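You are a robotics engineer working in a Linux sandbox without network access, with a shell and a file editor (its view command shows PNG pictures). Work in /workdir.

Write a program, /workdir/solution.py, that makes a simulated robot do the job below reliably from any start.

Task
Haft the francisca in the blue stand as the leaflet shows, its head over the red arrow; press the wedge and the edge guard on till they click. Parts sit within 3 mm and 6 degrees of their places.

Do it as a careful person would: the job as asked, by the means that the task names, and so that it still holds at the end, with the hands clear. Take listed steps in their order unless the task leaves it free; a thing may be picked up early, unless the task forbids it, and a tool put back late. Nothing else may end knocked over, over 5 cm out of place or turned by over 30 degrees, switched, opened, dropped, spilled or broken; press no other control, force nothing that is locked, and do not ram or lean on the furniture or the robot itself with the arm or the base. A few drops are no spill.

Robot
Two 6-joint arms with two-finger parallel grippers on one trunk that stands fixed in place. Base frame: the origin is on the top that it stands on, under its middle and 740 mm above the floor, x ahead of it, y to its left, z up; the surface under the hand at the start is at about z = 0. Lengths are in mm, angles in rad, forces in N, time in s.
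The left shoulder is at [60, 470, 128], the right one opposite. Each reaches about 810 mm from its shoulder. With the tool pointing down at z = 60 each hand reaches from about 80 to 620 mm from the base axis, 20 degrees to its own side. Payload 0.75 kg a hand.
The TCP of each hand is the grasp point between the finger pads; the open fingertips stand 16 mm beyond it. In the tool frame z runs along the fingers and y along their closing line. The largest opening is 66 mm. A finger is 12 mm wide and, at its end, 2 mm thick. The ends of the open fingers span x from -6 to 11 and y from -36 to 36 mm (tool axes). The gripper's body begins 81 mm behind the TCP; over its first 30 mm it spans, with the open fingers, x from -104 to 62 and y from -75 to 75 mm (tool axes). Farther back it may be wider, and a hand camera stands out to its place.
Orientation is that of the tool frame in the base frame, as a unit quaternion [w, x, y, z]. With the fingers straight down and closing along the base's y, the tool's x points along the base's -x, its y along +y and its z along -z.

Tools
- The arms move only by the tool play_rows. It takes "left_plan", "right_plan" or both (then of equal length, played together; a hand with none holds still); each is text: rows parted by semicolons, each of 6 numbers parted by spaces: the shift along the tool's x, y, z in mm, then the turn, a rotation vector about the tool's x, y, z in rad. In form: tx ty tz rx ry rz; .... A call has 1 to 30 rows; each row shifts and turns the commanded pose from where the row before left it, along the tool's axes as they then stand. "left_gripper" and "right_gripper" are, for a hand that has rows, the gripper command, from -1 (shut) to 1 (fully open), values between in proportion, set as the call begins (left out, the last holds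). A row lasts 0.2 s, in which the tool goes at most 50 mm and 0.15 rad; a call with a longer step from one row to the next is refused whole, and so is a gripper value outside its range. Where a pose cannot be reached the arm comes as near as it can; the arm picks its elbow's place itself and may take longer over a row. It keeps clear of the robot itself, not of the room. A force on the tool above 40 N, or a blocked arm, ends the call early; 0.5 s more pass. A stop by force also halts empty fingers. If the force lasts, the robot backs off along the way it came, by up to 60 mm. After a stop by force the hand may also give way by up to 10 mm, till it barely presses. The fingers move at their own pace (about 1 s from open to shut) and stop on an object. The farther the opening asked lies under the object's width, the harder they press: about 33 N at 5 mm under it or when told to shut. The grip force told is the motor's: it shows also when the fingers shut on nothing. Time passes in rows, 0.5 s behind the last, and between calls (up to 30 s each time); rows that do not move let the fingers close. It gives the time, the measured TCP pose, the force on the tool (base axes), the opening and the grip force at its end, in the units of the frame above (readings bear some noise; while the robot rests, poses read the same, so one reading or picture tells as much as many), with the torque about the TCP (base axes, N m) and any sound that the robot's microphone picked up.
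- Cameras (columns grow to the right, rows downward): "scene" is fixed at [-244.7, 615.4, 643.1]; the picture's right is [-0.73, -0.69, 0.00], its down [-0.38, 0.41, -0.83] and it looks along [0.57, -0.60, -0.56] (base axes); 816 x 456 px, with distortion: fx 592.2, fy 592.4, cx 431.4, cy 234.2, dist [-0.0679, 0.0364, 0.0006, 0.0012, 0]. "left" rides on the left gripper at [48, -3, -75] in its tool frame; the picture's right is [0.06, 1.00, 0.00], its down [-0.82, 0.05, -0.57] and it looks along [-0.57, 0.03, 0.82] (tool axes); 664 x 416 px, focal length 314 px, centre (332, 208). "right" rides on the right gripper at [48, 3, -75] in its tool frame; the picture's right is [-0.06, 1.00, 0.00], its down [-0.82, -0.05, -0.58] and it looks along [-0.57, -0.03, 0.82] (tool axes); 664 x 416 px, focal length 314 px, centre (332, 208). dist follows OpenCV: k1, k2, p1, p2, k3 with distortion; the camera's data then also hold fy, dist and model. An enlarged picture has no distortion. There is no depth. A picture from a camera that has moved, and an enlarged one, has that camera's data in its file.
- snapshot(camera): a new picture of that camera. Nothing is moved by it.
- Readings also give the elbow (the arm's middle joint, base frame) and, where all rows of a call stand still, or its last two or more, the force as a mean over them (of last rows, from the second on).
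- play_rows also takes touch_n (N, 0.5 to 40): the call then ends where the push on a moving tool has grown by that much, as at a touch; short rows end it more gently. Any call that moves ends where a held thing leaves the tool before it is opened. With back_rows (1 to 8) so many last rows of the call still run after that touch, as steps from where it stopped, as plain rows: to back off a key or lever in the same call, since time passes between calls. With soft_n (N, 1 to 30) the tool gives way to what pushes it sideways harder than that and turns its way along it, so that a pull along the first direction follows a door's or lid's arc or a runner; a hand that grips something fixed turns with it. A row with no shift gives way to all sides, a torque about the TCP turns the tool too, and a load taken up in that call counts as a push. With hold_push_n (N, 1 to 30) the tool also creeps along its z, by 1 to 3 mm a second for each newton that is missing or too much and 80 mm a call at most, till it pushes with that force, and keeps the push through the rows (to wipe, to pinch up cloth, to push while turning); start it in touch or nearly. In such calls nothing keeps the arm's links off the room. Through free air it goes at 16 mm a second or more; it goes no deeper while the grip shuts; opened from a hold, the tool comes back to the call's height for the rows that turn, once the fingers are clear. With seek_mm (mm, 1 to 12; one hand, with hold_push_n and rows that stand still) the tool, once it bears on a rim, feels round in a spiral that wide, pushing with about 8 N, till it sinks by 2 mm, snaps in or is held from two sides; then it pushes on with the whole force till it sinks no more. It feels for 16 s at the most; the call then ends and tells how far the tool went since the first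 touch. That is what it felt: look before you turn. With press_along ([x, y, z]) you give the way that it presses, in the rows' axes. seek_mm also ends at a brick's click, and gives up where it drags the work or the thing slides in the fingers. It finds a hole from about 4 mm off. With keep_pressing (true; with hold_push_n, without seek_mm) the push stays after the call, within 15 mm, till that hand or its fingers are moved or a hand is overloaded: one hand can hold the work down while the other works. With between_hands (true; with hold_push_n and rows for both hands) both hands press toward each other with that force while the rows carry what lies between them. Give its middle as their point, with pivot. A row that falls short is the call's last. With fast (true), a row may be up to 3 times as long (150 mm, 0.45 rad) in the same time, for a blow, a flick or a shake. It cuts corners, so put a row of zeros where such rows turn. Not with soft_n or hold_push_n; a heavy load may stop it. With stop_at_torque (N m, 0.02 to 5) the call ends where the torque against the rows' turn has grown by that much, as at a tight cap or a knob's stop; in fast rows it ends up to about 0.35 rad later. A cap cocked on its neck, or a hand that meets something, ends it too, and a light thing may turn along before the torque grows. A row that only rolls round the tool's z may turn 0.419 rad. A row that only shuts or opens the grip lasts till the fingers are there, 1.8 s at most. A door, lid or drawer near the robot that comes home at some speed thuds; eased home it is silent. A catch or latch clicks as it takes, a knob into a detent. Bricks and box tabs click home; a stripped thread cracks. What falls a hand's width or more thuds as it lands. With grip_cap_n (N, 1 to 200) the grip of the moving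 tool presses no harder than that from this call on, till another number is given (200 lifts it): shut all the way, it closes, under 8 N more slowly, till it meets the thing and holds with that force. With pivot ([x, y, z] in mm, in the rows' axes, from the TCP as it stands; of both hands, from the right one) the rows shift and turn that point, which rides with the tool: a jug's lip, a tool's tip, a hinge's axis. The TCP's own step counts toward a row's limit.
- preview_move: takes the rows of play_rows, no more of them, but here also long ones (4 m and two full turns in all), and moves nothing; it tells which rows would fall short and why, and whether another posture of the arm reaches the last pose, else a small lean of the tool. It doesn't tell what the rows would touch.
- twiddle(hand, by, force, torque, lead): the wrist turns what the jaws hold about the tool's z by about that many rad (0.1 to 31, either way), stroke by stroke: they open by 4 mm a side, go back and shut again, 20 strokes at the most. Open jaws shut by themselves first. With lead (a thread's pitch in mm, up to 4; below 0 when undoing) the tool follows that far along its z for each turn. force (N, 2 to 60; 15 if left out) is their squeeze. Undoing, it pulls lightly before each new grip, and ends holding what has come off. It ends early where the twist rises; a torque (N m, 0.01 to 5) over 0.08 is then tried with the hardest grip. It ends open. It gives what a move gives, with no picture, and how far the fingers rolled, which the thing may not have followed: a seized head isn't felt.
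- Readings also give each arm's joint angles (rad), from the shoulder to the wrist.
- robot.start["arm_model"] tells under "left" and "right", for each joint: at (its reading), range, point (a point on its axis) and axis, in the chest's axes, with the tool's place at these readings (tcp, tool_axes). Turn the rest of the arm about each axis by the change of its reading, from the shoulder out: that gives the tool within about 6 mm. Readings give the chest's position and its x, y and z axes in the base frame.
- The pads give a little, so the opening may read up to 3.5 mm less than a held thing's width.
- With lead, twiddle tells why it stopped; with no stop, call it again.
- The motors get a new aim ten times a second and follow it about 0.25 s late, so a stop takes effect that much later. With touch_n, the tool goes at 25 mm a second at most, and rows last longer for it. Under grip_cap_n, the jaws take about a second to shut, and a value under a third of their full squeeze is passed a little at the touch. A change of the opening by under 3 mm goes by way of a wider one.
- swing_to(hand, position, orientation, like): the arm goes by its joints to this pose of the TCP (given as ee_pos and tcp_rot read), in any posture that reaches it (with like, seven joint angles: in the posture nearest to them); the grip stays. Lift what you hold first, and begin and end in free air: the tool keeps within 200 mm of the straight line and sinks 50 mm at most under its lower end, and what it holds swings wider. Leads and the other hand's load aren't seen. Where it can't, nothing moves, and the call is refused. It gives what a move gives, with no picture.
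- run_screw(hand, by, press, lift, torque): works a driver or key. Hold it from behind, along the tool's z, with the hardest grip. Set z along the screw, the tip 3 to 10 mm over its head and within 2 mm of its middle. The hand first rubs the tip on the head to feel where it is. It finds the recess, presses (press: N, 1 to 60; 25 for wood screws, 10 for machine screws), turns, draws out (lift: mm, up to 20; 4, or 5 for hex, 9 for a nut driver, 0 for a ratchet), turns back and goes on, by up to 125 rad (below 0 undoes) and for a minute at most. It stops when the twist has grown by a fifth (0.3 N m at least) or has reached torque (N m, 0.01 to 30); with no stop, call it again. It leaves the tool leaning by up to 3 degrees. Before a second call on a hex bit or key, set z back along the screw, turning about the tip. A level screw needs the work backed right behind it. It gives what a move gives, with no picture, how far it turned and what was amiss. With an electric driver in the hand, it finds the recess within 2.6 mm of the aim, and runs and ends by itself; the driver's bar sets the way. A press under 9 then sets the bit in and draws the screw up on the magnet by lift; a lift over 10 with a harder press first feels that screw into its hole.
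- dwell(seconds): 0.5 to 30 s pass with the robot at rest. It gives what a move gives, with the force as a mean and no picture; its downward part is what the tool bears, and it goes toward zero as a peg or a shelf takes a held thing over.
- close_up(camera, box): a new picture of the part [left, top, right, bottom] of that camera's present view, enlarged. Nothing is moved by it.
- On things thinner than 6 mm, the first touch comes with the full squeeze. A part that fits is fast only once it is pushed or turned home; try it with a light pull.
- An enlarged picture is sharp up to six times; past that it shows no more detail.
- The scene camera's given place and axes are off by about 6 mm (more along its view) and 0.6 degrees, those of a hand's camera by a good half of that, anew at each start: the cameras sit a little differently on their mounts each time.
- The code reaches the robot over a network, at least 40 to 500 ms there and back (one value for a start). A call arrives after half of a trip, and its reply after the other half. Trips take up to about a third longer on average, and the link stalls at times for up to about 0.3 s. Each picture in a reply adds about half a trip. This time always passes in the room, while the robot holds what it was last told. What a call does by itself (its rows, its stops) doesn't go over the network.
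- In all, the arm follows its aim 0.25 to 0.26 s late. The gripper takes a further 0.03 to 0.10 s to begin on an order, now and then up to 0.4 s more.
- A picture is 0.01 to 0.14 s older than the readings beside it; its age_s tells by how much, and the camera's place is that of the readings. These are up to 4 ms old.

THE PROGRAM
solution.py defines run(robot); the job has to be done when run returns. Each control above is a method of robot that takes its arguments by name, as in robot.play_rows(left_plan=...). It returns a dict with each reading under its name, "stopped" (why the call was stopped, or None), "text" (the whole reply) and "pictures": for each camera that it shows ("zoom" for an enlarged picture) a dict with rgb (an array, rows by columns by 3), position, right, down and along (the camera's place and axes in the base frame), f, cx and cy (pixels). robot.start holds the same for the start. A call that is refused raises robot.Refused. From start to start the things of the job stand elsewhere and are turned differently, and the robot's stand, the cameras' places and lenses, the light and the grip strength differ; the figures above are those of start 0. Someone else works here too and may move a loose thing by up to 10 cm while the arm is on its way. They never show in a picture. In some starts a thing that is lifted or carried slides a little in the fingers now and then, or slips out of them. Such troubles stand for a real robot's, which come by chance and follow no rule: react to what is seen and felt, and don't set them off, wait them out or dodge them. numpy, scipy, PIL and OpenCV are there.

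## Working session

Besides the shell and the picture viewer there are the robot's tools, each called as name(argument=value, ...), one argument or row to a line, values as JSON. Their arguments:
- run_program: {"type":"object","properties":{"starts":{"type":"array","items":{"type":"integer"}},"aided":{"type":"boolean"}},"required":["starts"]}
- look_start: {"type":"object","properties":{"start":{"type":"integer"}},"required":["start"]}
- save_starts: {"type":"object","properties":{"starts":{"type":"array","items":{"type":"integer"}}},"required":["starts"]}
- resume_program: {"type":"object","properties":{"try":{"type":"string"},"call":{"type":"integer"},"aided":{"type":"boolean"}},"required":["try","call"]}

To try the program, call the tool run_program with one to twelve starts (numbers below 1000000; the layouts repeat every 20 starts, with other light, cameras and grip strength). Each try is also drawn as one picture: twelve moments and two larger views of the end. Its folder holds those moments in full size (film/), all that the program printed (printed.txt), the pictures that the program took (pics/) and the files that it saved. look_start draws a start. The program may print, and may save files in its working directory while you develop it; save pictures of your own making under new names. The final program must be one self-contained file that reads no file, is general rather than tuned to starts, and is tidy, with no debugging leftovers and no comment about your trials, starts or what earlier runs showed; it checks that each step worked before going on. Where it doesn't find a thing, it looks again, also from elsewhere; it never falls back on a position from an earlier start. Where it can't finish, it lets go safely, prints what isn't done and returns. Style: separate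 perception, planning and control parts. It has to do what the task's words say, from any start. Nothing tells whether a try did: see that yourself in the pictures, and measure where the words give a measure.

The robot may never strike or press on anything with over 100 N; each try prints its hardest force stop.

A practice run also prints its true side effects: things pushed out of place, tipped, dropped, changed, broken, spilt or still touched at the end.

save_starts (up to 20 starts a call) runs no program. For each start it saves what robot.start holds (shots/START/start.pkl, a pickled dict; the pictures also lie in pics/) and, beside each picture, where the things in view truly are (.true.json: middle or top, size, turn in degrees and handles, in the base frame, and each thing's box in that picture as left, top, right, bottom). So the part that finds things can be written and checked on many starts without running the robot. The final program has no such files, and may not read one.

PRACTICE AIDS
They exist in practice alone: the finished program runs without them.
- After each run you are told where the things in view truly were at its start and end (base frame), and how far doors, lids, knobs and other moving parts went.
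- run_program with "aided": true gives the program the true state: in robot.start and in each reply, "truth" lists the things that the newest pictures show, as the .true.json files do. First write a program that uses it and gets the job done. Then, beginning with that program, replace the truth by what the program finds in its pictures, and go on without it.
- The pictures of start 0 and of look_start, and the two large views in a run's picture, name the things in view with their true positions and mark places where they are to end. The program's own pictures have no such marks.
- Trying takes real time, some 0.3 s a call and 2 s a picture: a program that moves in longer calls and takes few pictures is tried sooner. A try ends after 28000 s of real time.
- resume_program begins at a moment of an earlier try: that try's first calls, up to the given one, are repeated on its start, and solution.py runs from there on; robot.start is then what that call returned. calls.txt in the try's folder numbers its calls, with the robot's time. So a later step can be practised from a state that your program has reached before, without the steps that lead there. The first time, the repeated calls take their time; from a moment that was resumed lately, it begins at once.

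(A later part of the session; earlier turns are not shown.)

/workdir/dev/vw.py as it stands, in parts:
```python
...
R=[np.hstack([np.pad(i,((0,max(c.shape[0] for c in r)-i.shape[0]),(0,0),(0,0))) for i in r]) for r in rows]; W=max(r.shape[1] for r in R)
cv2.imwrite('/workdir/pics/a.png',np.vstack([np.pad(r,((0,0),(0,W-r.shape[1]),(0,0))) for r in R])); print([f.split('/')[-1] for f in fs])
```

```bash
cd /workdir/runs/028_start17; cat dev.txt | cut -c1-260 | head -220
```

```text
  travel left [229.4 401.2 330.7] err [0.8, 0.9, -0.9, -0.2, -0.1, 0.0] calls 8 9
  travel right [ 230.3 -401.1  329.5] err [0.2, -1.1, 0.5, 0.1, -0.4, -0.1] calls 9 10
  travel left [253.1 138.1 251.3] err [0.9, -0.4, -0.5, 0.2, -0.1, 0.1] calls 12 13
  locate left True [ 0.6 -4.3 -0.5  3.1 -1.   0.4]
  travel left [148.  111.7 211.8] err [-0.6, -0.8, 0.2, 0.1, -0.1, 0.5] calls 15 16
  locate left True [ 1.6 -0.1  1.9 -0.7  0.2  0.2]
  travel left [320.8 265.9 183.3] err [-0.0, 0.7, -1.0, 0.1, -0.2, -0.2] calls 19 20
  locate left True [ 1.1  0.9 -1.2 -0.2 -0.1 -0. ]
  travel left [276.2 267.9 260.1] err [-0.6, -0.6, -1.2, -0.0, 0.0, 0.2] calls 24 25
  locate left True [ 0.5  0.3 -0.1  0.3  0.1  0.1]
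  travel left [229.9 399.8 330. ] err [0.0, -0.2, 0.0, 0.1, 0.1, 0.1] calls 30 31
  !! TROUBLE the right arm finds no clear way call 31
  travel right [142.5  43.2 216.7] err [2.9, -0.6, -1.8, 0.1, -0.3, -0.1] calls 31 32
  locate right True [-3.  -1.7  3.8  1.9 -1.2 -3.8]
  travel right [ 325.8 -105.8  185.4] err [-0.1, -0.6, 0.3, 0.0, 0.0, 0.1] calls 34 35
  locate right True [-2.8 -2.3 -0.6 -0.1 -0.2  0.1]
  travel right [ 285.2 -103.5  215.1] err [-0.1, -0.8, -0.3, -0.1, 0.0, -0.0] calls 37 38
  locate right True [-1.  -0.6 -1.1 -0.1  0.2  0. ]
  identify 7 [474.  28.  51.] 4 True
  identify 6 [308. 298.  11.] 4 True
  identify 7 [ 89. 244.  16.] 3 True
  identify 6 [ 84. 137.   6.] 2 True
  travel right [ 257.5 -342.9  179.4] err [1.3, -0.8, 0.9, 0.3, 0.2, -0.1] calls 40 41
  locate right True [-1.3 -0.5 -0.6 -0.2  0.1  0.1]
  identify 8 [ 163. -263.   16.] 2 True
 found [('haft', [195.5, 211.1, 25.0], 90), ('ring', [84.3, 136.2, 7.0], 0), ('grip', [470.1, 27.6, 45.0], 0), ('ring', [310.7, 299.0, 17.0], 0), ('collar', [80.9, 246.0, 14.0], 0), ('head', [351.2, -173.6, 34.5], 0), ('wedge', [266.2, -173.8, 10.0], 0), ('gua
STATE 1 call 43
CARRY haft left cost 0.8 spot None w 30 open 52 back 50 grasp [ -0.   -5.1 154.7] call 43 t None
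  travel right [ 228.9 -400.4  330.6] err [1.1, -0.0, -0.8, -0.1, -0.1, -0.4] calls 43 44
  travel left [183.9  44.4  78.7] err [-1.4, -0.5, -1.3, 0.0, -0.2, -0.0] calls 45 46
   fit 1 [('haft', [0.79], [0.1, 0.7, -1.2, 0.2, -0.0, -0.7])] fx 0.69 arms [[-0.4, 1.0, 0.2, -0.2, 0.1, -0.0]]
   fill 0.95
   fit 2 [('haft', [0.78], [-0.3, -0.3, -1.2, 0.0, 0.1, 0.7])] fx 0.74 arms [[0.1, 0.4, -0.2, 0.1, 0.0, 0.1]]
   fill 0.95
  take [ 1.1 -0.1 -0.4 -0.2 -0.1  0. ] width 29.0
  hold 3 0.71 [ 0.3 -0.8  1.5 -0.6 -0.1  1.1] 29.0 [([193.0, 54.0, 95.0], 0.0, 89)] [193.4  55.2  95. ]
  travel left [308.9  79.9 198.6] err [-0.3, -1.6, -0.3, 0.4, -0.3, -0.1] calls 56 58
  travel right [360.9   3.8  73.4] err [-0.5, -0.6, -0.6, -0.0, -0.3, 0.0] calls 58 59
  locate right True [ 0.  -0.6 -0.8  0.3  0.1 -0. ]
   fit 4 [('haft', [0.8, 0.85], [-0.1, 2.0, -1.5, 0.7, 0.2, -1.6])] fx 0.64 arms [[-0.2, -0.5, -0.6, 0.0, -0.3, 0.2], [0.2, 0.0, 0.1, -0.0, -0.0, 0.0]]
  measure gate 60.0 short 73.4 off 1.8 turn 1.9 lean [0. 0. 0.]
   fit 5 [('haft', [0.84, 0.83], [-0.0, 0.0, -0.3, 0.1, 0.1, -0.5])] fx 0.64 arms [[0.1, -0.1, -0.3, 0.0, 0.0, 0.0], [0.0, -0.1, -0.0, 0.0, -0.0, -0.0]]
  measure gate 60.0 short 70.1 off 0.4 turn 0.3 lean [0. 0. 0.]
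  advance 48.0 True short 49.5 off 1.1 turn 0.1 [-0.7 -2.4  2.7]
  advance 7 True short 7.6 off 1.4 turn 0.4 [ 0.5 -2.2  2.3]
  press 4 short -1.1 off 3.6 turn 1.0 [-2.3  2.9  9.8] []
   fit 6 [('haft', [0.82, 0.74], [-1.2, -0.1, -0.3, 0.3, 0.5, 0.1])] fx 0.62 arms [[-0.3, 1.3, 0.6, 0.9, 0.2, 0.6], [0.1, 0.1, -0.1, -0.0, 0.0, -0.0]]
  inspect True short -0.3 off 1.2 turn 0.6 [([315.0, 80.0, 112.0], 88.0, 0)]
STATE 2 call 77
CARRY ring left cost 1.2 spot None w 37 open 59 back 50 grasp [-0.  -4.7 13.4] call 77 t None
  travel right [ 229.5 -399.6  330. ] err [0.3, 0.6, -0.0, -0.2, 0.0, -0.0] calls 77 78
  travel left [271.8 276.6  57.8] err [-0.2, -0.8, 1.3, -0.1, -0.0, 0.0] calls 79 80
   fit 7 [('ring', [0.62], [-0.2, -3.7, -0.1, -0.1, -0.1, -2.5])] fx 0.64 arms [[1.1, -0.6, -0.4, -0.5, 0.4, -0.4]]
   fill 0.79
   fit 8 [('ring', [0.62], [-0.3, -1.3, 0.1, -0.5, -0.1, 0.6])] fx 0.63 arms [[0.6, -0.0, -0.4, -0.1, 0.3, 0.0]]
   fill 0.78
  take [ 0.   0.   0.2 -0.1 -0.2  0.2] width 36.8
  hold 9 0.77 [ 0.1 -0.4 -0.1  0.7  0.2  0.4] 36.8 [([310.0, 299.0, 88.0], -62.0, 0)] [309.7 299.9  89.6]
  travel left [310.3  79.1 318.3] err [-0.4, -0.7, 0.2, 0.0, -0.3, 0.1] calls 88 89
  travel right [ 361.3 -103.6  333.4] err [-1.8, -0.3, -1.5, 0.1, -0.3, -0.3] calls 89 90
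  locate right True [ 0.4  0.2 -0.2 -0.  -0.  -0. ]
   fit 10 [('ring', [0.59, 0.61], [-0.4, -0.2, -0.7, -2.6, -0.5, -0.5]), ('haft', [0.56, 0.57], [1.3, 0.3, 0.9, 0.0, -0.3, 4.9])] fx 0.5 arms [[0.0, 0.7, 0.1, 0.5, 1.3, -0.2], [-0.2, 1.4, -0.0, 0.2, 0.0, -0.2]]
  hold 11 0.66 [-0.1  0.8 -0.1  0.1 -0.2  2. ] 36.8 [([85.0, 136.0, 7.0], 163.0, 0), ([313.0, 79.0, 287.0], -91.0, 1)] [313.3  79.5 287.6]
   fit 12 [('ring', [0.59, 0.6], [0.1, -0.8, 0.1, -0.1, 0.2, -0.6]), ('haft', [0.56, 0.57], [0.0, -0.0, 0.0, -0.0, 0.0, -0.1])] fx 0.5 arms [[-0.0, -0.0, -0.0, -0.0, 0.0, 0.0], [-0.0, -0.0, 0.0, 0.0, 0.0, -0.0]]
  measure gate 244.0 short 256.1 off 2.3 turn 5.2 lean [0. 0. 0.]
   fit 13 [('ring', [0.59, 0.6], [-0.2, -0.1, -0.2, -0.4, -0.1, -2.0]), ('haft', [0.54, 0.54], [-0.1, -0.1, 0.1, -0.0, 0.0, -1.0])] fx 0.49 arms [[0.2, 0.2, -0.0, 0.1, 0.5, -0.0], [-0.0, 0.2, -0.1, 0.1, -0.0, -0.1]]
  measure gate 244.0 short 255.0 off 0.2 turn 0.9 lean [0. 0. 0.]
  advance 232.0 True short 232.9 off 0.6 turn 0.5 [ 1.5 -1.4  3.7]
  advance 181.5 True short 182.8 off 0.5 turn 0.5 [-1.  -1.3  3.4]
   fit 14 [('ring', [0.69, 0.71], [-0.5, -0.0, -0.3, -0.7, -0.0, -1.1]), ('haft', [0.45, 0.65], [0.6, -0.4, -0.4, -0.0, -0.3, -4.0])] fx 0.57 arms [[0.2, 0.5, -0.2, -0.1, 0.3, -0.2], [0.3, 0.3, 0.3, -0.1, -0.0, 0.3]]
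  measure gate 167.5 short 182.2 off 1.3 turn 2.9 lean [0. 0. 0.]
   fit 15 [('ring', [0.72, 0.69], [0.1, 0.0, -0.2, -0.1, -0.2, -0.0]), ('haft', [0.42, 0.7], [0.2, -0.1, -0.1, -0.0, -0.1, 1.7])] fx 0.58 arms [[0.2, -0.1, -0.0, -0.0, 0.2, -0.1], [-0.1, -0.1, 0.3, -0.0, -0.0, 0.1]]
  measure gate 167.5 short 178.1 off 0.7 turn 1.6 lean [0. 0. 0.]
  advance 155.5 True short 156.4 off 1.1 turn 0.4 [-0.1 -1.4  4.2]
  advance 7 True short 8.3 off 0.5 turn 0.2 [-0.3 -1.7  2.8]
  press 4 short -0.9 off 1.1 turn 0.7 [-2.9  4.  11.7] []
   fit 16 [('haft', [0.84, 0.85], [-1.2, 0.7, -0.3, 0.1, 0.3, -1.3]), ('ring', [0.62, 0.0], [-0.2, 1.2, -0.3, -1.3, -0.0, -1.5])] fx 0.56 arms [[0.4, -0.4, 0.8, -0.2, -1.0, 0.1], [0.0, -0.2, -0.1, -0.0, 0.0, -0.2]]
  inspect True short 0.1 off 0.8 turn 1.5 [([85.0, 136.0, 7.0], 163.0, 0), ([316.0, 79.0, 31.0], -87.0, 0)]
STATE 3 call 120
CARRY grip right cost 0.0 spot None w 29 open 51 back 50 grasp [ 1.3 -0.   4.4] call 120 t None
  travel left [231.  399.2 330.4] err [-1.3, -0.4, -0.1, 0.3, 0.3, -0.1] calls 120 121
  travel right [469.2 -17.6  70.7] err [-1.6, -1.6, 1.3, -0.1, -0.1, 0.0] calls 123 124
   fit 17 [('grip', [0.8], [1.2, 1.2, -0.0, -0.1, -0.1, -1.3])] fx 0.61 arms [[1.1, -1.0, -1.8, 0.0, 0.1, 0.1]]
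   fill 0.88
   fit 18 [('grip', [0.75], [2.2, 1.1, -0.1, 0.0, 0.2, 6.6])] fx 0.69 arms [[0.3, -1.3, -1.6, -0.1, 0.1, 0.0]]
   fill 0.8
  take [-2.4  0.1 -0.   0.  -0.4 -0.1] width 28.2
  hold 19 0.76 [-0.6 -0.  -0.1 -0.3 -0.6  0.2] 28.2 [([472.0, 25.0, 114.0], -92.0, 0)] [474.   24.2 114.6]
  travel right [314.1  79.6 348.3] err [1.2, -0.4, 0.5, 0.1, 0.1, 0.1] calls 134 135
  travel left [273.1 140.5 301.4] err [1.3, -2.5, -0.5, 0.2, 0.0, 0.1] calls 135 136
  locate left True [ 0.5  0.4 -0.1 -0.2 -0.  -0. ]
   fit 20 [('grip', [0.56, 0.64], [-0.7, -0.3, 0.5, -0.3, 0.1, -2.8]), ('haft', [0.0, 0.59], [0.4, -0.5, -0.3, -0.5, 0.1, -0.6])] fx 0.59 arms [[0.5, -0.2, 0.2, -0.0, -0.1, 0.0], [0.0, 0.4, 0.2, 0.1, -0.0, 0.4]]
  hold 21 0.74 [ 0.8 -0.1 -0.9 -0.   0.2  1.2] 28.2 [([312.0, 81.0, 328.0], -89.0, 1)] [312.5  81.  327.6]
   fit 22 [('grip', [0.57, 0.64], [-0.7, 0.1, 0.8, 0.0, -0.1, -1.5]), ('haft', [0.0, 0.59], [-0.0, 0.0, -0.0, 0.0, 0.0, -0.0])] fx 0.59 arms [[0.0, -0.0, -0.0, -0.0, -0.0, -0.0], [0.1, -0.1, -0.1, -0.0, -0.0, -0.0]]
  measure gate 230.0 short 245.7 off 4.4 turn 2.7 lean [0. 0. 0.]
   fit 23 [('grip', [0.52, 0.61], [-1.0, -0.1, 0.0, -0.2, 0.4, -5.9]), ('haft', [0.0, 0.59], [0.0, -0.0, 0.4, 0.1, -0.1, 0.9])] fx 0.6 arms [[-0.0, -0.1, 0.2, 0.0, -0.0, 0.0], [-0.1, 0.3, 0.6, -0.0, -0.0, 0.1]]
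  hold 24 0.68 [ 1.1 -0.1 -0.9 -0.  -0.4  3.8] 28.2 [([315.0, 80.0, 323.0], -86.0, 1)] [315.   80.7 322.1]
   fit 25 [('grip', [0.53, 0.61], [-1.0, 0.2, 0.8, 0.0, 0.5, -4.3]), ('haft', [0.0, 0.59], [-0.0, 0.0, -0.0, 0.0, 0.0, -0.0])] fx 0.6 arms [[0.0, -0.0, -0.0, -0.0, -0.0, 0.0], [0.1, -0.0, -0.1, -0.0, -0.0, 0.0]]
  measure gate 230.0 short 239.9 off 2.5 turn 7.3 lean [0. 0. 0.]
   fit 26 [('grip', [0.53, 0.6], [1.3, 0.3, -0.6, 0.2, -0.5, 2.9]), ('haft', [0.0, 0.45], [0.1, -0.1, 0.5, -0.2, 0.4, 1.0])] fx 0.57 arms [[0.3, -0.1, -0.1, -0.0, -0.0, -0.0], [0.2, -0.3, -0.3, 0.2, -0.0, 0.1]]
  hold 27 0.68 [ 0.5 -0.1 -0.9  0.1  0.8  4.7] 28.2 [([315.0, 78.0, 319.0], -79.0, 0)] [315.4  77.6 317.6]
   fit 28 [('grip', [0.57, 0.64], [-1.5, -0.1, 1.5, -0.2, -1.4, -1.3]), ('haft', [0.0, 0.45], [0.0, -0.0, -0.1, -0.0, 0.0, 0.2])] fx 0.58 arms [[-0.2, 0.0, 0.2, 0.0, 0.0, -0.0], [-0.4, 0.3, 0.4, 0.0, 0.0, -0.1]]
  measure gate 230.0 short 235.6 off 2.3 turn 5.2 lean [0. 0. 0.]
   fit 29 [('grip', [0.58, 0.66], [0.7, -0.0, -0.5, 0.1, 0.4, -1.9]), ('haft', [0.0, 0.55], [-0.1, 0.1, -1.2, 0.1, -0.3, -2.1])] fx 0.58 arms [[0.2, 0.1, -0.2, 0.0, 0.0, -0.0], [0.6, 0.0, -0.4, 0.1, 0.0, 0.0]]
  measure gate 230.0 short 243.0 off 2.6 turn 0.4 lean [0. 0. 0.]
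   fit 30 [('grip', [0.53, 0.67], [-0.8, 0.2, 0.3, -0.2, 0.6, -5.6]), ('haft', [0.0, 0.57], [-0.0, 0.0, -0.2, -0.0, 0.1, -0.3])] fx 0.61 arms [[0.0, -0.0, 0.1, -0.0, -0.0, 0.0], [-0.1, 0.0, 0.1, -0.0, 0.1, 0.0]]
  hold 31 0.69 [ 1.1 -0.1 -0.9  0.  -0.5  6.6] 28.2 [([316.0, 78.0, 323.0], -84.0, 1)] [316.8  78.4 322.1]
   fit 32 [('grip', [0.53, 0.66], [-1.1, 0.2, 0.9, -0.0, 0.5, -6.4]), ('haft', [0.0, 0.57], [-0.0, 0.0, -0.0, -0.0, 0.0, -0.0])] fx 0.61 arms [[-0.0, -0.0, 0.0, 0.0, 0.0, 0.0], [-0.0, 0.0, 0.0, 0.0, 0.0, -0.0]]
  measure gate 230.0 short 240.9 off 0.9 turn 5.3 lean [0. 0. 0.]
   fit 33 [('grip', [0.56, 0.64], [1.0, 0.1, -0.7, 0.2, -0.6, 4.1]), ('haft', [0.0, 0.42], [0.0, -0.1, 0.7, 0.1, -0.1, 2.5])] fx 0.59 arms [[0.1, -0.0, -0.1, -0.0, -0.0, -0.0], [0.3, -0.2, -0.1, 0.1, -0.1, 0.0]]
  measure gate 230.0 short 234.0 off 1.9 turn 1.8 lean [0. 0. 0.]
   fit 34 [('grip', [0.52, 0.57], [-1.2, -0.1, 0.4, -0.2, 1.1, -8.6]), ('haft', [0.0, 0.51], [-0.1, 0.1, -0.7, -0.1, 0.1, -2.0])] fx 0.57 arms [[-0.1, -0.0, 0.1, -0.0, -0.0, -0.0], [-0.2, 0.2, 0.4, 0.0, 0.1, 0.1]]
  hold 35 0.64 [ 1.3  0.1 -1.1  0.  -0.3  6.7] 28.2 [([314.0, 79.0, 329.0], -81.0, 1)] [314.9  79.7 328. ]
   fit 36 [('grip', [0.54, 0.59], [-1.3, 0.1, 1.1, -0.0, 0.4, -7.2]), ('haft', [0.0, 0.5], [0.0, -0.0, 0.0, 0.0, -0.0, 0.2])] fx 0.56 arms [[0.0, 0.0, -0.0, -0.0, -0.0, 0.0], [0.0, -0.0, -0.0, -0.0, -0.0, -0.0]]
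  measure gate 230.0 short 247.0 off 3.3 turn 7.7 lean [0. 0. 0.]
   fit 37 [('grip', [0.53, 0.66], [-2.0, -0.4, 0.3, 0.1, 0.2, -8.1]), ('haft', [0.0, 0.44], [0.3, -0.2, 0.1, -0.0, 0.0, 3.4])] fx 0.59 arms [[-0.1, -0.0, 0.1, -0.0, 0.0, -0.0], [-0.3, 0.1, 0.5, 0.1, 0.1, 0.1]]
  measure gate 230.0 short 240.6 off 2.4 turn 11.6 lean [0. 0. 0.]
   fit 38 [('grip', [0.56, 0.64], [3.7, 1.4, -1.5, 0.1, -1.5, 8.9]), ('haft', [0.0, 0.47], [-0.2, 0.3, 0.3, 0.1, -0.2, -2.7])] fx 0.59 arms [[0.2, -0.1, -0.2, -0.0, -0.0, -0.0], [0.9, -0.3, -0.7, 0.2, -0.1, 0.3]]
  measure gate 230.0 short 233.2 off 6.2 turn 11.9 lean [0. 0. 0.]
  !! TROUBLE the grip cannot be brought in line call 164
  travel left [230.7 399.2 330.4] err [-1.0, -0.5, -0.2, 0.4, -0.1, 0.1] calls 166 167
  travel right [ 480.4 -400.1   92.7] err [-1.0, 0.0, 0.3, -0.6, 0.1, -0.4] calls 167 169
  hold 39 0.71 [-0.2  0.   0.  -0.2  0.1  6.9] 28.2 [([480.0, -403.0, 85.0], 105.0, 0)] [ 480.7 -402.5   85.9]
  press 3 short 0.4 off 1.1 turn 0.5 [-4.8 -3.7  9.7] []
   fit 40 [('grip', [0.83], [-1.8, -1.4, 0.4, -0.0, -0.6, 2.7])] fx 0.83 arms [[0.6, -0.2, -0.1, 0.0, 0.1, -0.0]]
   fill 0.9
STATE 4 call 178
CARRY grip right cost 0.0 spot None w 29 open 51 back 50 grasp [ 1.3 -0.   4.4] call 178 t None
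  travel right [ 479.1 -356.    69.8] err [0.4, -0.0, 1.1, -0.1, -0.1, -0.3] calls 179 180
   fit 41 [('grip', [0.85], [-0.1, 0.0, 0.0, -0.0, -0.0, 1.4])] fx 0.85 arms [[0.0, -0.0, -0.0, 0.0, 0.0, 0.0]]
   fill 0.89
   fit 42 [('grip', [0.75], [-0.4, 0.2, 0.5, -0.2, -0.9, -1.4])] fx 0.75 arms [[0.3, 0.0, 0.0, 0.0, 0.0, -0.0]]
   fill 0.9
  take [-0.4 -0.4 -0.2 -0.1 -0.2 -0.1] width 27.4
  hold 43 0.77 [ 2.1  0.4 -0.8  0.4  1.1  1.6] 27.4 [([481.0, -402.0, 113.0], 97.0, 0)] [ 481.1 -401.9  112.9]
  travel right [316.4  80.  348. ] err [0.5, -0.2, -0.5, 0.2, 0.2, 0.1] calls 188 190
  travel left [276.8 139.1 300. ] err [0.3, -0.9, 1.2, 0.1, 0.2, 0.1] calls 190 191
  locate left True [ 0.5  0.3 -0.2 -0.1  0.  -0. ]
   fit 44 [('grip', [0.53, 0.63], [-0.9, -0.0, 0.4, -0.2, 0.0, -4.0]), ('haft', [0.0, 0.56], [0.0, 0.0, -0.4, -0.2, 0.2, -1.1])] fx 0.56 arms [[0.4, -0.1, 0.1, 0.0, -0.1, -0.0], [0.0, 0.2, 0.2, 0.1, 0.0, 0.3]]
  hold 45 0.71 [ 1.  -0.1 -1.  -0.  -0.1  2.4] 27.3 [([314.0, 80.0, 327.0], -89.0, 1)] [313.8  80.3 326.7]
   fit 46 [('grip', [0.54, 0.64], [-0.9, 0.2, 0.9, -0.0, 0.2, -2.7]), ('haft', [0.0, 0.56], [-0.0, -0.0, 0.0, 0.0, -0.0, 0.0])] fx 0.56 arms [[0.0, -0.0, -0.0, -0.0, -0.0, 0.0], [0.1, -0.0, -0.1, -0.0, -0.0, 0.0]]
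  measure gate 230.0 short 245.3 off 3.7 turn 3.1 lean [0. 0. 0.]
   fit 47 [('grip', [0.55, 0.61], [-0.5, -0.5, 0.1, -0.0, -0.3, 0.3]), ('haft', [0.0, 0.57], [-0.0, 0.0, 0.2, 0.1, -0.1, 0.6])] fx 0.57 arms [[-0.1, 0.3, 0.2, 0.0, -0.0, -0.0], [-0.1, 0.5, 0.3, -0.0, -0.1, -0.1]]
  hold 48 0.64 [ 0.8 -0.1 -0.7 -0.1 -0.3  0.2] 27.3 [([315.0, 78.0, 322.0], -86.0, 1)] [314.8  79.2 321.9]
   fit 49 [('grip', [0.55, 0.61], [-0.8, 0.1, 0.6, 0.1, 0.3, -0.1]), ('haft', [0.0, 0.48], [0.1, -0.2, 2.1, -0.1, 0.1, -0.2])] fx 0.56 arms [[0.0, 0.0, 0.1, -0.0, -0.0, 0.0], [0.0, -0.0, 0.0, 0.0, -0.0, -0.0]]
  measure gate 230.0 short 237.9 off 2.8 turn 0.2 lean [0. 0. 0.]
   fit 50 [('grip', [0.56, 0.6], [0.0, 0.0, -0.2, 0.0, -0.1, 0.3]), ('haft', [0.0, 0.55], [-0.3, 0.4, -1.2, 0.1, -0.0, 1.1])] fx 0.55 arms [[-0.0, -0.0, 0.1, -0.0, -0.0, -0.0], [-0.0, -0.1, 0.2, -0.0, -0.1, -0.1]]
  measure gate 230.0 short 233.1 off 0.1 turn 1.2 lean [0. 0. 0.]
  advance 218.0 True short 219.1 off 1.1 turn 0.4 [0.6 1.5 4.1]
  advance 167.5 True short 168.6 off 1.1 turn 0.2 [0.5 0.8 4.4]
   fit 51 [('grip', [0.62, 0.74], [0.0, 0.1, -1.1, 0.4, -0.4, -1.8]), ('haft', [0.0, 0.68], [0.2, -0.3, -0.4, 0.0, -0.2, -1.1])] fx 0.61 arms [[-0.1, -0.0, -0.1, -0.0, 0.0, 0.1], [0.2, -0.1, 1.0, 0.4, -0.1, -0.2]]
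  measure gate 153.5 short 165.6 off 2.1 turn 1.1 lean [0. 0. 0.]
   fit 52 [('grip', [0.61, 0.75], [0.0, -0.1, -0.0, 0.1, -0.0, -0.3]), ('haft', [0.0, 0.68], [0.0, 0.0, -0.6, -0.1, 0.1, -0.5])] fx 0.61 arms [[-0.0, 0.1, 0.0, -0.0, -0.0, 0.0], [-0.1, 0.1, 0.1, 0.1, 0.0, -0.1]]
  measure gate 153.5 short 165.2 off 1.8 turn 0.2 lean [0. 0. 0.]
   fit 53 [('grip', [0.61, 0.7], [-0.3, -0.0, -0.0, 0.0, 0.1, 0.2]), ('haft', [0.0, 0.91], [-0.1, 0.1, 0.8, 0.1, -0.1, 0.8])] fx 0.61 arms [[-0.0, -0.1, 0.0, -0.0, 0.0, 0.0], [-0.1, -0.0, 0.3, 0.1, -0.0, 0.0]]
  measure gate 153.5 short 158.0 off 0.4 turn 0.6 lean [0. 0. 0.]
  advance 141.5 True short 143.9 off 1.2 turn 0.3 [0.3 1.8 3.3]
  advance 7 True short 7.5 off 1.7 turn 0.1 [ 0.6 -0.2  4. ]
  press 4 short -1.5 off 2.2 turn 0.9 [-1.1 -3.9  7.6] []
   fit 54 [('haft', [0.69, 0.56], [-0.1, -0.5, -1.3, -0.1, 0.1, 1.9]), ('grip', [0.65, 0.47], [-0.2, -0.4, -1.0, -0.4, 1.5, -3.6])] fx 0.62 arms [[0.2, -0.1, -0.1, -0.0, 0.0, -0.1], [1.4, 0.9, 0.1, -0.4, -0.5, 0.4]]
  inspect True short 0.3 off 1.4 turn 5.7 [([315.0, 80.0, 83.0], -85.0, 0)]
  take [-1.2  0.3  0.2 -0.3 -0.  -0.3] width 26.9
  advance 5 True short 2.4 off 1.1 turn 0.6 [ 6.8  9.8 -5.7]
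  press 5 short -0.0 off 3.1 turn 1.4 [ -5.1 -11.6  13.6] []
   fit 55 [('haft', [0.68, 0.56], [-0.3, -0.1, 0.3, 0.0, 0.0, 0.2]), ('grip', [0.67, 0.45], [-0.5, -0.1, 0.4, -0.2, 1.8, -1.7])] fx 0.61 arms [[0.1, -0.1, 0.1, -0.0, -0.0, -0.0], [0.6, 0.6, 0.5, -0.1, -0.2, 0.2]]
  inspect True short 0.1 off 1.7 turn 2.6 [([315.0, 80.0, 83.0], -84.0, 0)]
STATE 5 call 244
CARRY ring left cost 1.6 spot None w 37 open 59 back 50 grasp [-1.2 -4.4 15.5] call 244 t None
  travel right [ 231.3 -399.1  331.2] err [-1.7, 0.4, -0.9, 0.0, 0.5, -0.4] calls 244 245
  travel left [107.5 167.1  59.2] err [-1.8, 0.7, 0.0, -0.1, -0.0, -0.2] calls 247 248
   fit 56 [('ring', [0.54], [0.9, 0.9, -0.3, 0.6, -0.2, -2.4])] fx 0.59 arms [[0.3, -0.6, -0.7, 0.1, -0.3, 0.1]]
   fill 0.86
   fit 57 [('ring', [0.58], [0.1, 0.5, 0.0, 0.2, -0.3, -2.1])] fx 0.65 arms [[-0.1, -0.2, 0.1, 0.1, -0.1, -0.0]]
   fill 0.87
  take [-0.6  0.1  0.7  0.2 -0.1  0.2] width 35.0
  !! TROUBLE the left arm was stopped: stopped in row 10 (left hand): the held thing left the tool; the commanded pose is now the measured one call 256
  !! TROUBLE the ring has slipped out of the fingers call 258
  !! TROUBLE the ring has slipped out of the fingers call 260
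STATE 6 call 260
CARRY ring left cost 0.4 spot None w 37 open 59 back 50 grasp [-1.5 -5.7 11. ] call 260 t 410.4
  travel left [118.  178.7 106.3] err [-0.0, 0.5, -0.2, -0.4, -0.0, -0.1] calls 261 263
   fit 58 [('ring', [0.28], [-1.0, -0.3, -1.1, 2.5, 1.6, -1.3])] fx 0.36 arms [[1.5, -0.1, -0.4, -0.0, -0.3, 0.3]]
  !! TROUBLE the ring is not where it was seen call 264
STATE 7 call 264
  travel left [230.4 399.7 329.2] err [-0.4, -0.1, 0.8, 0.0, -0.0, 0.2] calls 264 265
  travel left [179.4 278.7 218.9] err [-1.6, 0.4, 0.8, -0.0, 0.0, 0.2] calls 267 268
  locate left True [-0.2 -0.   0.1 -0.1 -0.1 -0.1]
  travel left [ 12.2  95.9 200.8] err [1.4, -0.9, -0.9, 0.5, 0.3, 0.3] calls 270 271
  locate left True [ 1.1  0.3  0.6 -0.1 -0.3  0.2]
  identify 6 [ 80. 147.   6.] 2 True
 found [('ring', [80.1, 145.5, 7.0], 0), ('collar', [80.9, 246.0, 14.0], 0), ('head', [351.2, -173.6, 34.5], 0), ('wedge', [266.2, -173.8, 10.0], 0), ('guard', [153.9, -254.7, 13.6], 0)] stand [315.8  81.3   0. ] call 273
CARRY ring right cost 1.7 spot None w 30 open 52 back 50 grasp [ 4.4 -1.2 15.5] call 273 t None
  travel left [232.  399.9 330.7] err [-2.0, 0.6, -0.3, 0.4, 0.2, -0.6] calls 273 274
  travel right [111.1 125.8  57.7] err [-2.1, 0.1, 2.4, -0.2, -0.0, 0.0] calls 275 277
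   fit 59 [('ring', [0.68], [-0.5, 0.1, -0.0, 0.2, 0.2, 1.5])] fx 0.68 arms [[-0.2, -0.0, -0.3, -0.0, 0.1, 0.0]]
   fill 0.8
   fit 60 [('ring', [0.66], [-0.2, -0.1, -0.0, 0.2, -0.1, 1.4])] fx 0.66 arms [[-0.1, -0.0, -0.1, -0.0, -0.0, 0.0]]
   fill 0.81
  take [ 0.2 -0.9  1.   0.1 -0.2  0. ] width 28.4
  hold 61 0.84 [-0.1  1.1  0.3  0.   0.1  1.2] 28.4 [([79.0, 142.0, 74.0], 163.0, 0), ([315.0, 79.0, 31.0], -85.0, 0)] [ 78.8 143.   73.9]
  travel right [313.6  76.9 317.4] err [0.5, 1.3, 1.2, -0.3, -0.2, -0.6] calls 286 287
  travel left [292.7 147.6 302.7] err [-1.1, -1.2, -1.5, -0.0, -0.0, 0.0] calls 287 288
  locate left True [ 0.9  0.3 -0.7 -0.2 -0.   0.1]
   fit 62 [('ring', [0.48, 0.6], [0.0, -0.0, 1.0, -1.0, 0.3, -1.3]), ('haft', [0.4, 0.49], [0.5, 0.4, 1.3, 0.1, -0.3, -0.4])] fx 0.52 arms [[0.2, 0.3, 0.6, 0.0, -0.1, 0.0], [-1.1, -0.0, 0.3, -0.2, 0.1, -0.3]]
  hold 63 0.62 [-1.2  0.2 -0.6  0.7 -0.6  2.7] 28.4 [([313.0, 79.0, 289.0], 88.0, 1)] [314.   82.2 288.8]
   fit 64 [('ring', [0.5, 0.59], [1.2, -0.2, 0.6, -0.6, 0.6, -2.4]), ('haft', [0.4, 0.49], [0.0, -0.0, 0.0, -0.0, -0.0, 0.1])] fx 0.52 arms [[-0.0, -0.0, -0.0, -0.0, 0.0, 0.0], [-0.0, -0.0, 0.0, -0.0, 0.0, -0.0]]
  measure gate 140.0 short 153.8 off 1.8 turn 1.5 lean [0. 0. 0.]
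   fit 65 [('ring', [0.51, 0.61], [-0.2, 0.2, -0.2, -0.1, -0.2, -0.5]), ('haft', [0.52, 0.71], [-0.3, 0.3, 2.4, 0.1, -0.1, 5.3])] fx 0.54 arms [[0.0, -0.0, 0.3, 0.0, -0.0, 0.0], [-0.1, -0.1, 0.3, -0.0, -0.0, -0.1]]
  measure gate 140.0 short 144.3 off 1.4 turn 6.4 lean [0. 0. 0.]
   fit 66 [('ring', [0.53, 0.58], [-0.4, 0.3, 0.5, 0.4, 0.3, -1.0]), ('haft', [0.4, 0.82], [0.2, -0.3, 0.7, -0.1, -0.0, -1.6])] fx 0.56 arms [[0.1, 0.1, 0.2, -0.0, -0.0, -0.0], [-0.5, -0.2, 0.0, -0.0, 0.0, -0.2]]
  measure gate 140.0 short 145.2 off 4.9 turn 1.1 lean [0. 0. 0.]
   fit 67 [('ring', [0.54, 0.59], [-0.4, 0.1, -0.1, -0.2, -0.1, 0.7]), ('haft', [0.31, 0.55], [-0.0, 0.2, -1.6, -0.1, 0.4, -1.2])] fx 0.54 arms [[-0.1, -0.0, 0.1, 0.0, -0.0, -0.0], [-0.2, -0.1, 0.3, -0.0, -0.0, -0.1]]
  measure gate 140.0 short 155.1 off 3.4 turn 1.9 lean [0. 0. 0.]
   fit 68 [('ring', [0.57, 0.58], [0.1, -0.1, -0.2, 0.1, 0.1, 0.2]), ('haft', [0.39, 0.68], [-0.2, -0.3, -1.6, -0.0, -0.4, 1.7])] fx 0.55 arms [[0.1, 0.1, -0.1, 0.0, 0.0, 0.0], [0.2, 0.1, -0.0, -0.1, -0.0, -0.1]]
  measure gate 140.0 short 149.8 off 3.0 turn 1.8 lean [0. 0. 0.]
   fit 69 [('ring', [0.58, 0.57], [0.1, 0.2, 0.0, 0.0, -0.3, -0.4]), ('haft', [0.37, 0.87], [0.0, 0.2, 0.1, 0.1, 0.1, -1.8])] fx 0.56 arms [[0.1, -0.0, 0.0, 0.0, -0.0, -0.0], [-0.1, -0.2, 0.0, 0.0, -0.0, -0.1]]
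  measure gate 140.0 short 145.2 off 0.7 turn 1.2 lean [0. 0. 0.]
  advance 128.0 True short 127.7 off 2.8 turn 0.5 [ 8.3 13.4  4.8]
  advance 77.5 True short 77.1 off 0.7 turn 0.4 [1.1 2.1 4.2]
   fit 70 [('ring', [0.49, 0.54], [-0.1, -0.3, -3.0, 0.6, -4.2, -2.0]), ('haft', [0.47, 0.62], [-1.0, -0.6, -0.3, -0.1, 0.3, -0.3])] fx 0.54 arms [[-0.3, -0.1, -0.1, -0.0, 0.0, -0.1], [0.1, 0.5, 1.1, -0.1, -0.1, 0.1]]
```

View /workdir/runs/028_start17/film.png

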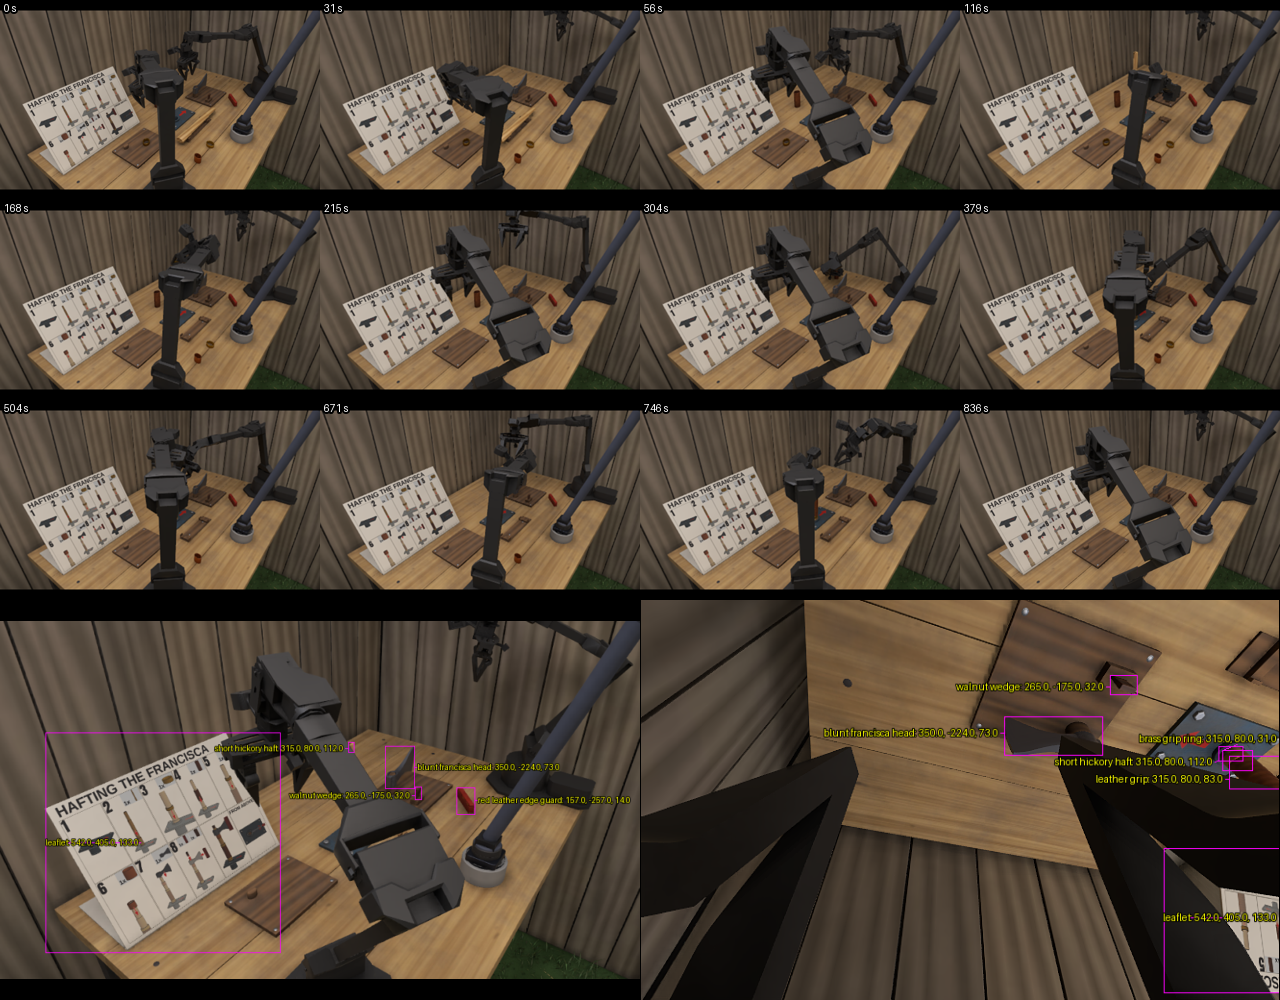

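```bash
cd /workdir/runs/028_start17; cat dev.txt | cut -c1-240 | sed -n '221,420p' | grep -v "^   fit" | cut -c1-200
```

```text
  hold 71 0.62 [-1.7  0.3 -0.2  0.8  3.1  3.1] 28.4 [([314.0, 78.0, 208.0], 93.0, 4)] [314.8  81.6 207.6]
  measure gate 63.5 short 72.6 off 2.1 turn 5.7 lean [0. 0. 0.]
  measure gate 63.5 short 72.6 off 3.3 turn 3.2 lean [0. 0. 0.]
  measure gate 63.5 short 69.4 off 2.5 turn 2.6 lean [0. 0. 0.]
  measure gate 63.5 short 77.8 off 3.2 turn 1.3 lean [0. 0. 0.]
  measure gate 63.5 short 71.3 off 3.1 turn 2.4 lean [0. 0. 0.]
  measure gate 63.5 short 67.9 off 3.2 turn 1.1 lean [0. 0. 0.]
  measure gate 63.5 short 78.2 off 3.4 turn 1.0 lean [0. 0. 0.]
  measure gate 63.5 short 72.0 off 3.4 turn 0.2 lean [0. 0. 0.]
  measure gate 63.5 short 68.5 off 3.2 turn 0.2 lean [0. 0. 0.]
  !! TROUBLE the ring cannot be brought in line call 337
  travel left [229.  400.4 330.8] err [1.0, 0.0, -0.9, 0.2, -0.0, 0.3] calls 339 340
  travel right [ 79.9 115.8  62.9] err [-0.3, 2.4, 1.1, -0.1, 0.1, 0.0] calls 340 341
  hold 81 0.64 [-1.3  0.2 -3.6  0.6  1.2  6. ] 28.3 [([76.0, 118.0, 44.0], 137.0, 1)] [ 75.6 119.8  43.1]
  press 3 short -0.7 off 2.9 turn 0.5 [-1.6 -3.2  6.5] []
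   fill 0.87
STATE 8 call 350
CARRY ring left cost 1.3 spot None w 37 open 59 back 50 grasp [-0.  -4.6 15.5] call 350 t None
  travel right [ 229.1 -399.8  329.1] err [0.9, 0.4, 0.7, 0.3, 0.2, -0.4] calls 350 351
  travel left [103.7 147.8  58.4] err [-0.4, 0.1, 1.7, 0.0, 0.2, -0.1] calls 353 354
   fill 0.92
   fill 0.9
  take [-0.8  0.2  0.3 -0.1 -0.1  0.7] width 36.3
  !! TROUBLE the left arm was stopped: stopped in row 9 (left hand): the held thing left the tool; the commanded pose is now the measured one call 363
  !! TROUBLE the ring has slipped out of the fingers call 365
  !! TROUBLE the ring has slipped out of the fingers call 367
STATE 9 call 367
CARRY ring right cost 0.0 spot None w 29 open 51 back 50 grasp [ 7.1 -0.   9.6] call 367 t 578.6
  !! TROUBLE the ring has slipped out of the fingers call 369
  !! TROUBLE the right arm finds no clear way call 370
STATE 10 call 370
CARRY ring left cost 0.7 spot None w 37 open 59 back 50 grasp [-0.  -4.7  2.9] call 370 t 589.0
  travel left [208.  407.6 413.2] err [-0.2, 0.7, 0.1, 0.2, -0.2, 0.1] calls 372 373
   fill -0.97
  !! TROUBLE the ring is not where it was seen call 374
STATE 11 call 374
  travel left [229.5 399.6 329.3] err [0.4, -0.6, 0.6, -0.2, 0.2, -0.2] calls 374 375
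  travel left [179.3 489.  300.3] err [-0.3, -1.2, -0.3, 0.1, -0.1, -0.3] calls 377 378
  locate left True [ 0.3 -1.5 -1.3 -0.3  0.1 -0.1]
  travel left [180.1 489.9 220.7] err [-0.0, -0.1, -0.7, 0.1, -0.0, -0.1] calls 379 380
  locate left True [ 0.6 -0.7 -0.2 -0.1 -0.  -0.1]
  travel left [249.3 419.  217.8] err [-1.2, -0.2, 2.2, 0.1, 0.2, 0.5] calls 381 382
  locate left True [-0.2 -0.2 -0.2 -0.1 -0.   0.1]
  travel left [ 63.8 104.9 157.5] err [1.5, 2.1, -2.2, 0.2, 0.3, -0.2] calls 384 385
  locate left True [ 0.2 -0.1  0.4 -0.2 -0.   0.1]
  identify 6 [ 75. 126.   6.] 2 True
 found [('ring', [72.4, 122.0, 7.0], 0), ('collar', [80.9, 246.0, 14.0], 0), ('head', [351.2, -173.6, 34.5], 0), ('wedge', [266.2, -173.8, 10.0], 0), ('guard', [153.9, -254.7, 13.6], 0)] stand [315.8 
CARRY ring left cost 1.6 spot None w 37 open 59 back 50 grasp [ 1.2 -4.4 15.5] call 387 t None
  travel left [ 99.3 152.8  57.8] err [0.7, 1.1, -0.5, -0.0, 0.2, -0.5] calls 388 390
   fill 0.84
   fill 0.84
  take [ 0.5 -1.1  1.2  0.3 -0.2 -0. ] width 35.8
  hold 88 0.58 [ 1.1  1.3 -1.1  2.3  1.2  7.1] 35.8 [([72.0, 126.0, 76.0], 124.0, 0)] [ 70.7 127.4  75.4]
  travel left [311.2  81.  319.3] err [0.4, -0.3, 2.0, -0.3, 0.0, 0.3] calls 398 400
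  travel right [ 364.8 -115.9  287.7] err [-3.4, 0.2, 2.7, -0.3, -0.3, -0.1] calls 400 401
  locate right False [ 0.  0.  0. -0. -0. -0.]
  hold 90 0.52 [ 0.   1.8 -0.7  1.8  0.6 -0.3] 35.6 [([312.0, 80.0, 290.0], -90.0, 3)] [314.5  81.3 289.7]
  measure gate 140.0 short 155.3 off 4.0 turn 5.0 lean [0. 0. 0.]
  measure gate 140.0 short 148.7 off 1.6 turn 3.9 lean [0. 0. 0.]
  measure gate 140.0 short 146.7 off 1.4 turn 0.9 lean [0. 0. 0.]
  advance 128.0 True short 128.5 off 0.1 turn 0.3 [  2.6 -11.9   3.9]
  advance 77.5 True short 77.8 off 0.8 turn 0.3 [ 0.4 -0.2  3.4]
  measure gate 63.5 short 79.9 off 0.4 turn 3.0 lean [0. 0. 0.]
  measure gate 63.5 short 73.3 off 1.4 turn 0.5 lean [0. 0. 0.]
  measure gate 63.5 short 70.1 off 0.9 turn 0.7 lean [0. 0. 0.]
  advance 51.5 True short 52.4 off 0.6 turn 0.2 [ 0.9 -0.7  2.7]
  advance 7 True short 6.8 off 0.4 turn 0.1 [-0.8 -1.7  3. ]
  press 4 short -1.4 off 1.5 turn 0.9 [-0.2 -0.7 10. ] []
  inspect True short -0.1 off 0.5 turn 2.3 [([315.0, 80.0, 135.0], -90.0, 0)]
STATE 12 call 435
CARRY collar left cost 0.8 spot None w 25 open 47 back 50 grasp [-1.8  0.   9.7] call 435 t None
  travel right [ 230.9 -400.1  331.1] err [-1.0, -0.4, -1.0, 0.0, -0.0, -0.8] calls 435 436
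  travel left [117.2 232.7  58.8] err [1.2, 1.2, -0.8, 0.3, 0.2, -0.1] calls 437 439
   fill 0.74
   fill 0.74
  take [-0.4  0.3  1.6 -0.2 -0.3  0.4] width 23.4
  hold 100 0.69 [-2.4  0.5 -0.6 -0.  -1.1  1. ] 23.4 [([82.0, 246.0, 82.0], -20.0, 0)] [ 81.4 248.5  82.6]
  travel left [314.3  78.7 320.5] err [0.8, -0.7, 0.9, 0.3, 0.0, -0.4] calls 447 449
  travel right [232.   40.4 328.2] err [-0.2, 6.1, -4.2, -0.7, -0.4, -0.3] calls 449 450
  locate right False [-0.  0.  0. -0. -0.  0.]
  measure gate 76.5 short 90.5 off 3.2 turn 1.7 lean [0. 0. 0.]
  measure gate 76.5 short 86.1 off 0.7 turn 1.2 lean [0. 0. 0.]
  advance 64.5 True short 63.7 off 0.4 turn 0.2 [-0.2  0.3  3.3]
  advance 7 True short 6.2 off 0.6 turn 0.3 [ 1.8 -1.5  3.4]
  press 4 short -1.1 off 3.4 turn 1.3 [ 3.4 -2.8 10.7] []
  inspect True short -0.7 off 0.2 turn 1.6 [([315.0, 80.0, 205.0], 86.0, 0)]
STATE 13 call 469
CARRY head right cost 0.7 spot None w 12 open 34 back 50 grasp [56.   0.  29.1] call 469 t None
  travel left [228.8 399.9 330.3] err [1.0, -0.5, -0.5, -0.3, 0.1, -0.2] calls 469 470
  travel right [ 347.4 -259.9   99.5] err [3.9, -4.0, 3.2, 0.5, -0.0, -0.9] calls 472 473
   fill 0.07
  !! TROUBLE the head is not where it was seen call 474
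STATE 14 call 474
  travel right [ 229.4 -398.4  329.2] err [0.2, 1.7, 0.8, -0.3, -0.2, -0.6] calls 474 475
  travel left [422.6 178.  190.7] err [-1.8, -0.2, 1.5, 0.1, -0.1, 0.1] calls 477 478
  locate left True [-0.5  0.8 -0.6  0.1  0.1 -0.1]
  identify 4 [42. 29. 46.] 2 False
  identify 4 [349. 127.   6.] 2 False
  identify 4 [304. 145.  26.] 2 False
  travel left [ -7.3  99.3 170.2] err [0.6, -2.3, 0.1, -0.1, -0.2, 0.2] calls 483 485
  locate left True [ 0.2 -0.7  0.5 -0.2 -0.2  0.1]
  identify 4 [-15.  43.  46.] 3 False
  identify 4 [329. 134.  16.] 3 False
  identify 4 [281. 129.  11.] 2 False
  identify 4 [42. 29. 46.] 3 False
  identify 4 [349. 127.   6.] 3 False
  travel left [230.1 398.8 329.9] err [-0.5, -1.1, 0.2, 0.2, -0.1, -0.4] calls 489 490
  travel right [ 179.5 -208.6  299.9] err [0.3, 1.5, 0.1, -0.0, -0.1, -0.8] calls 490 491
  locate right True [ 0.2  0.1  1.1  0.2 -0.1  0.1]
  identify 4 [ 332. -542.   61.] 2 False
  identify 4 [ 359. -234.   61.] 2 True
 found [('head', [376.0, -277.0, 62.0], 76), ('wedge', [266.2, -173.8, 10.0], 0), ('guard', [153.9, -254.7, 13.6], 0)] stand [315.8  81.3   0. ] call 498
  travel right [ 230.4 -396.7  331.1] err [-1.7, 2.9, -0.8, -0.3, -0.1, -0.7] calls 498 499
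```

```bash
cd /workdir/runs/028_start17; cat > /workdir/dev/ov.py <<'EOF'
import sys,glob,cv2,numpy as np
run=glob.glob('/workdir/runs/%s*'%sys.argv[1])[0]
ims=[cv2.imread(glob.glob(run+'/o%03d_*.jpg'%int(k))[0]) for k in sys.argv[2:]]
for k,i in zip(sys.argv[2:],ims): cv2.putText(i,k,(5,20),0,0.7,(0,255,255),2)
W=1400; rows=[]; cur=[]
for i in ims:
    if i.shape[1]>W: i=cv2.resize(i,None,fx=W/i.shape[1],fy=W/i.shape[1],interpolation=cv2.INTER_AREA)
    if sum(c.shape[1] for c in cur)+i.shape[1]>W: rows.append(cur); cur=[]
    cur.append(i)
rows.append(cur)
out=[]
for r in rows:
    h=max(i.shape[0] for i in r); x=np.hstack([np.pad(i,((0,h-i.shape[0]),(0,0),(0,0))) for i in r]); out.append(np.pad(x,((0,0),(0,W-x.shape[1]),(0,0))))
cv2.imwrite('/workdir/pics/a.png',np.vstack(out))
EOF
python3 /workdir/dev/ov.py 028 10 20 32
```

```text
(no output)
```

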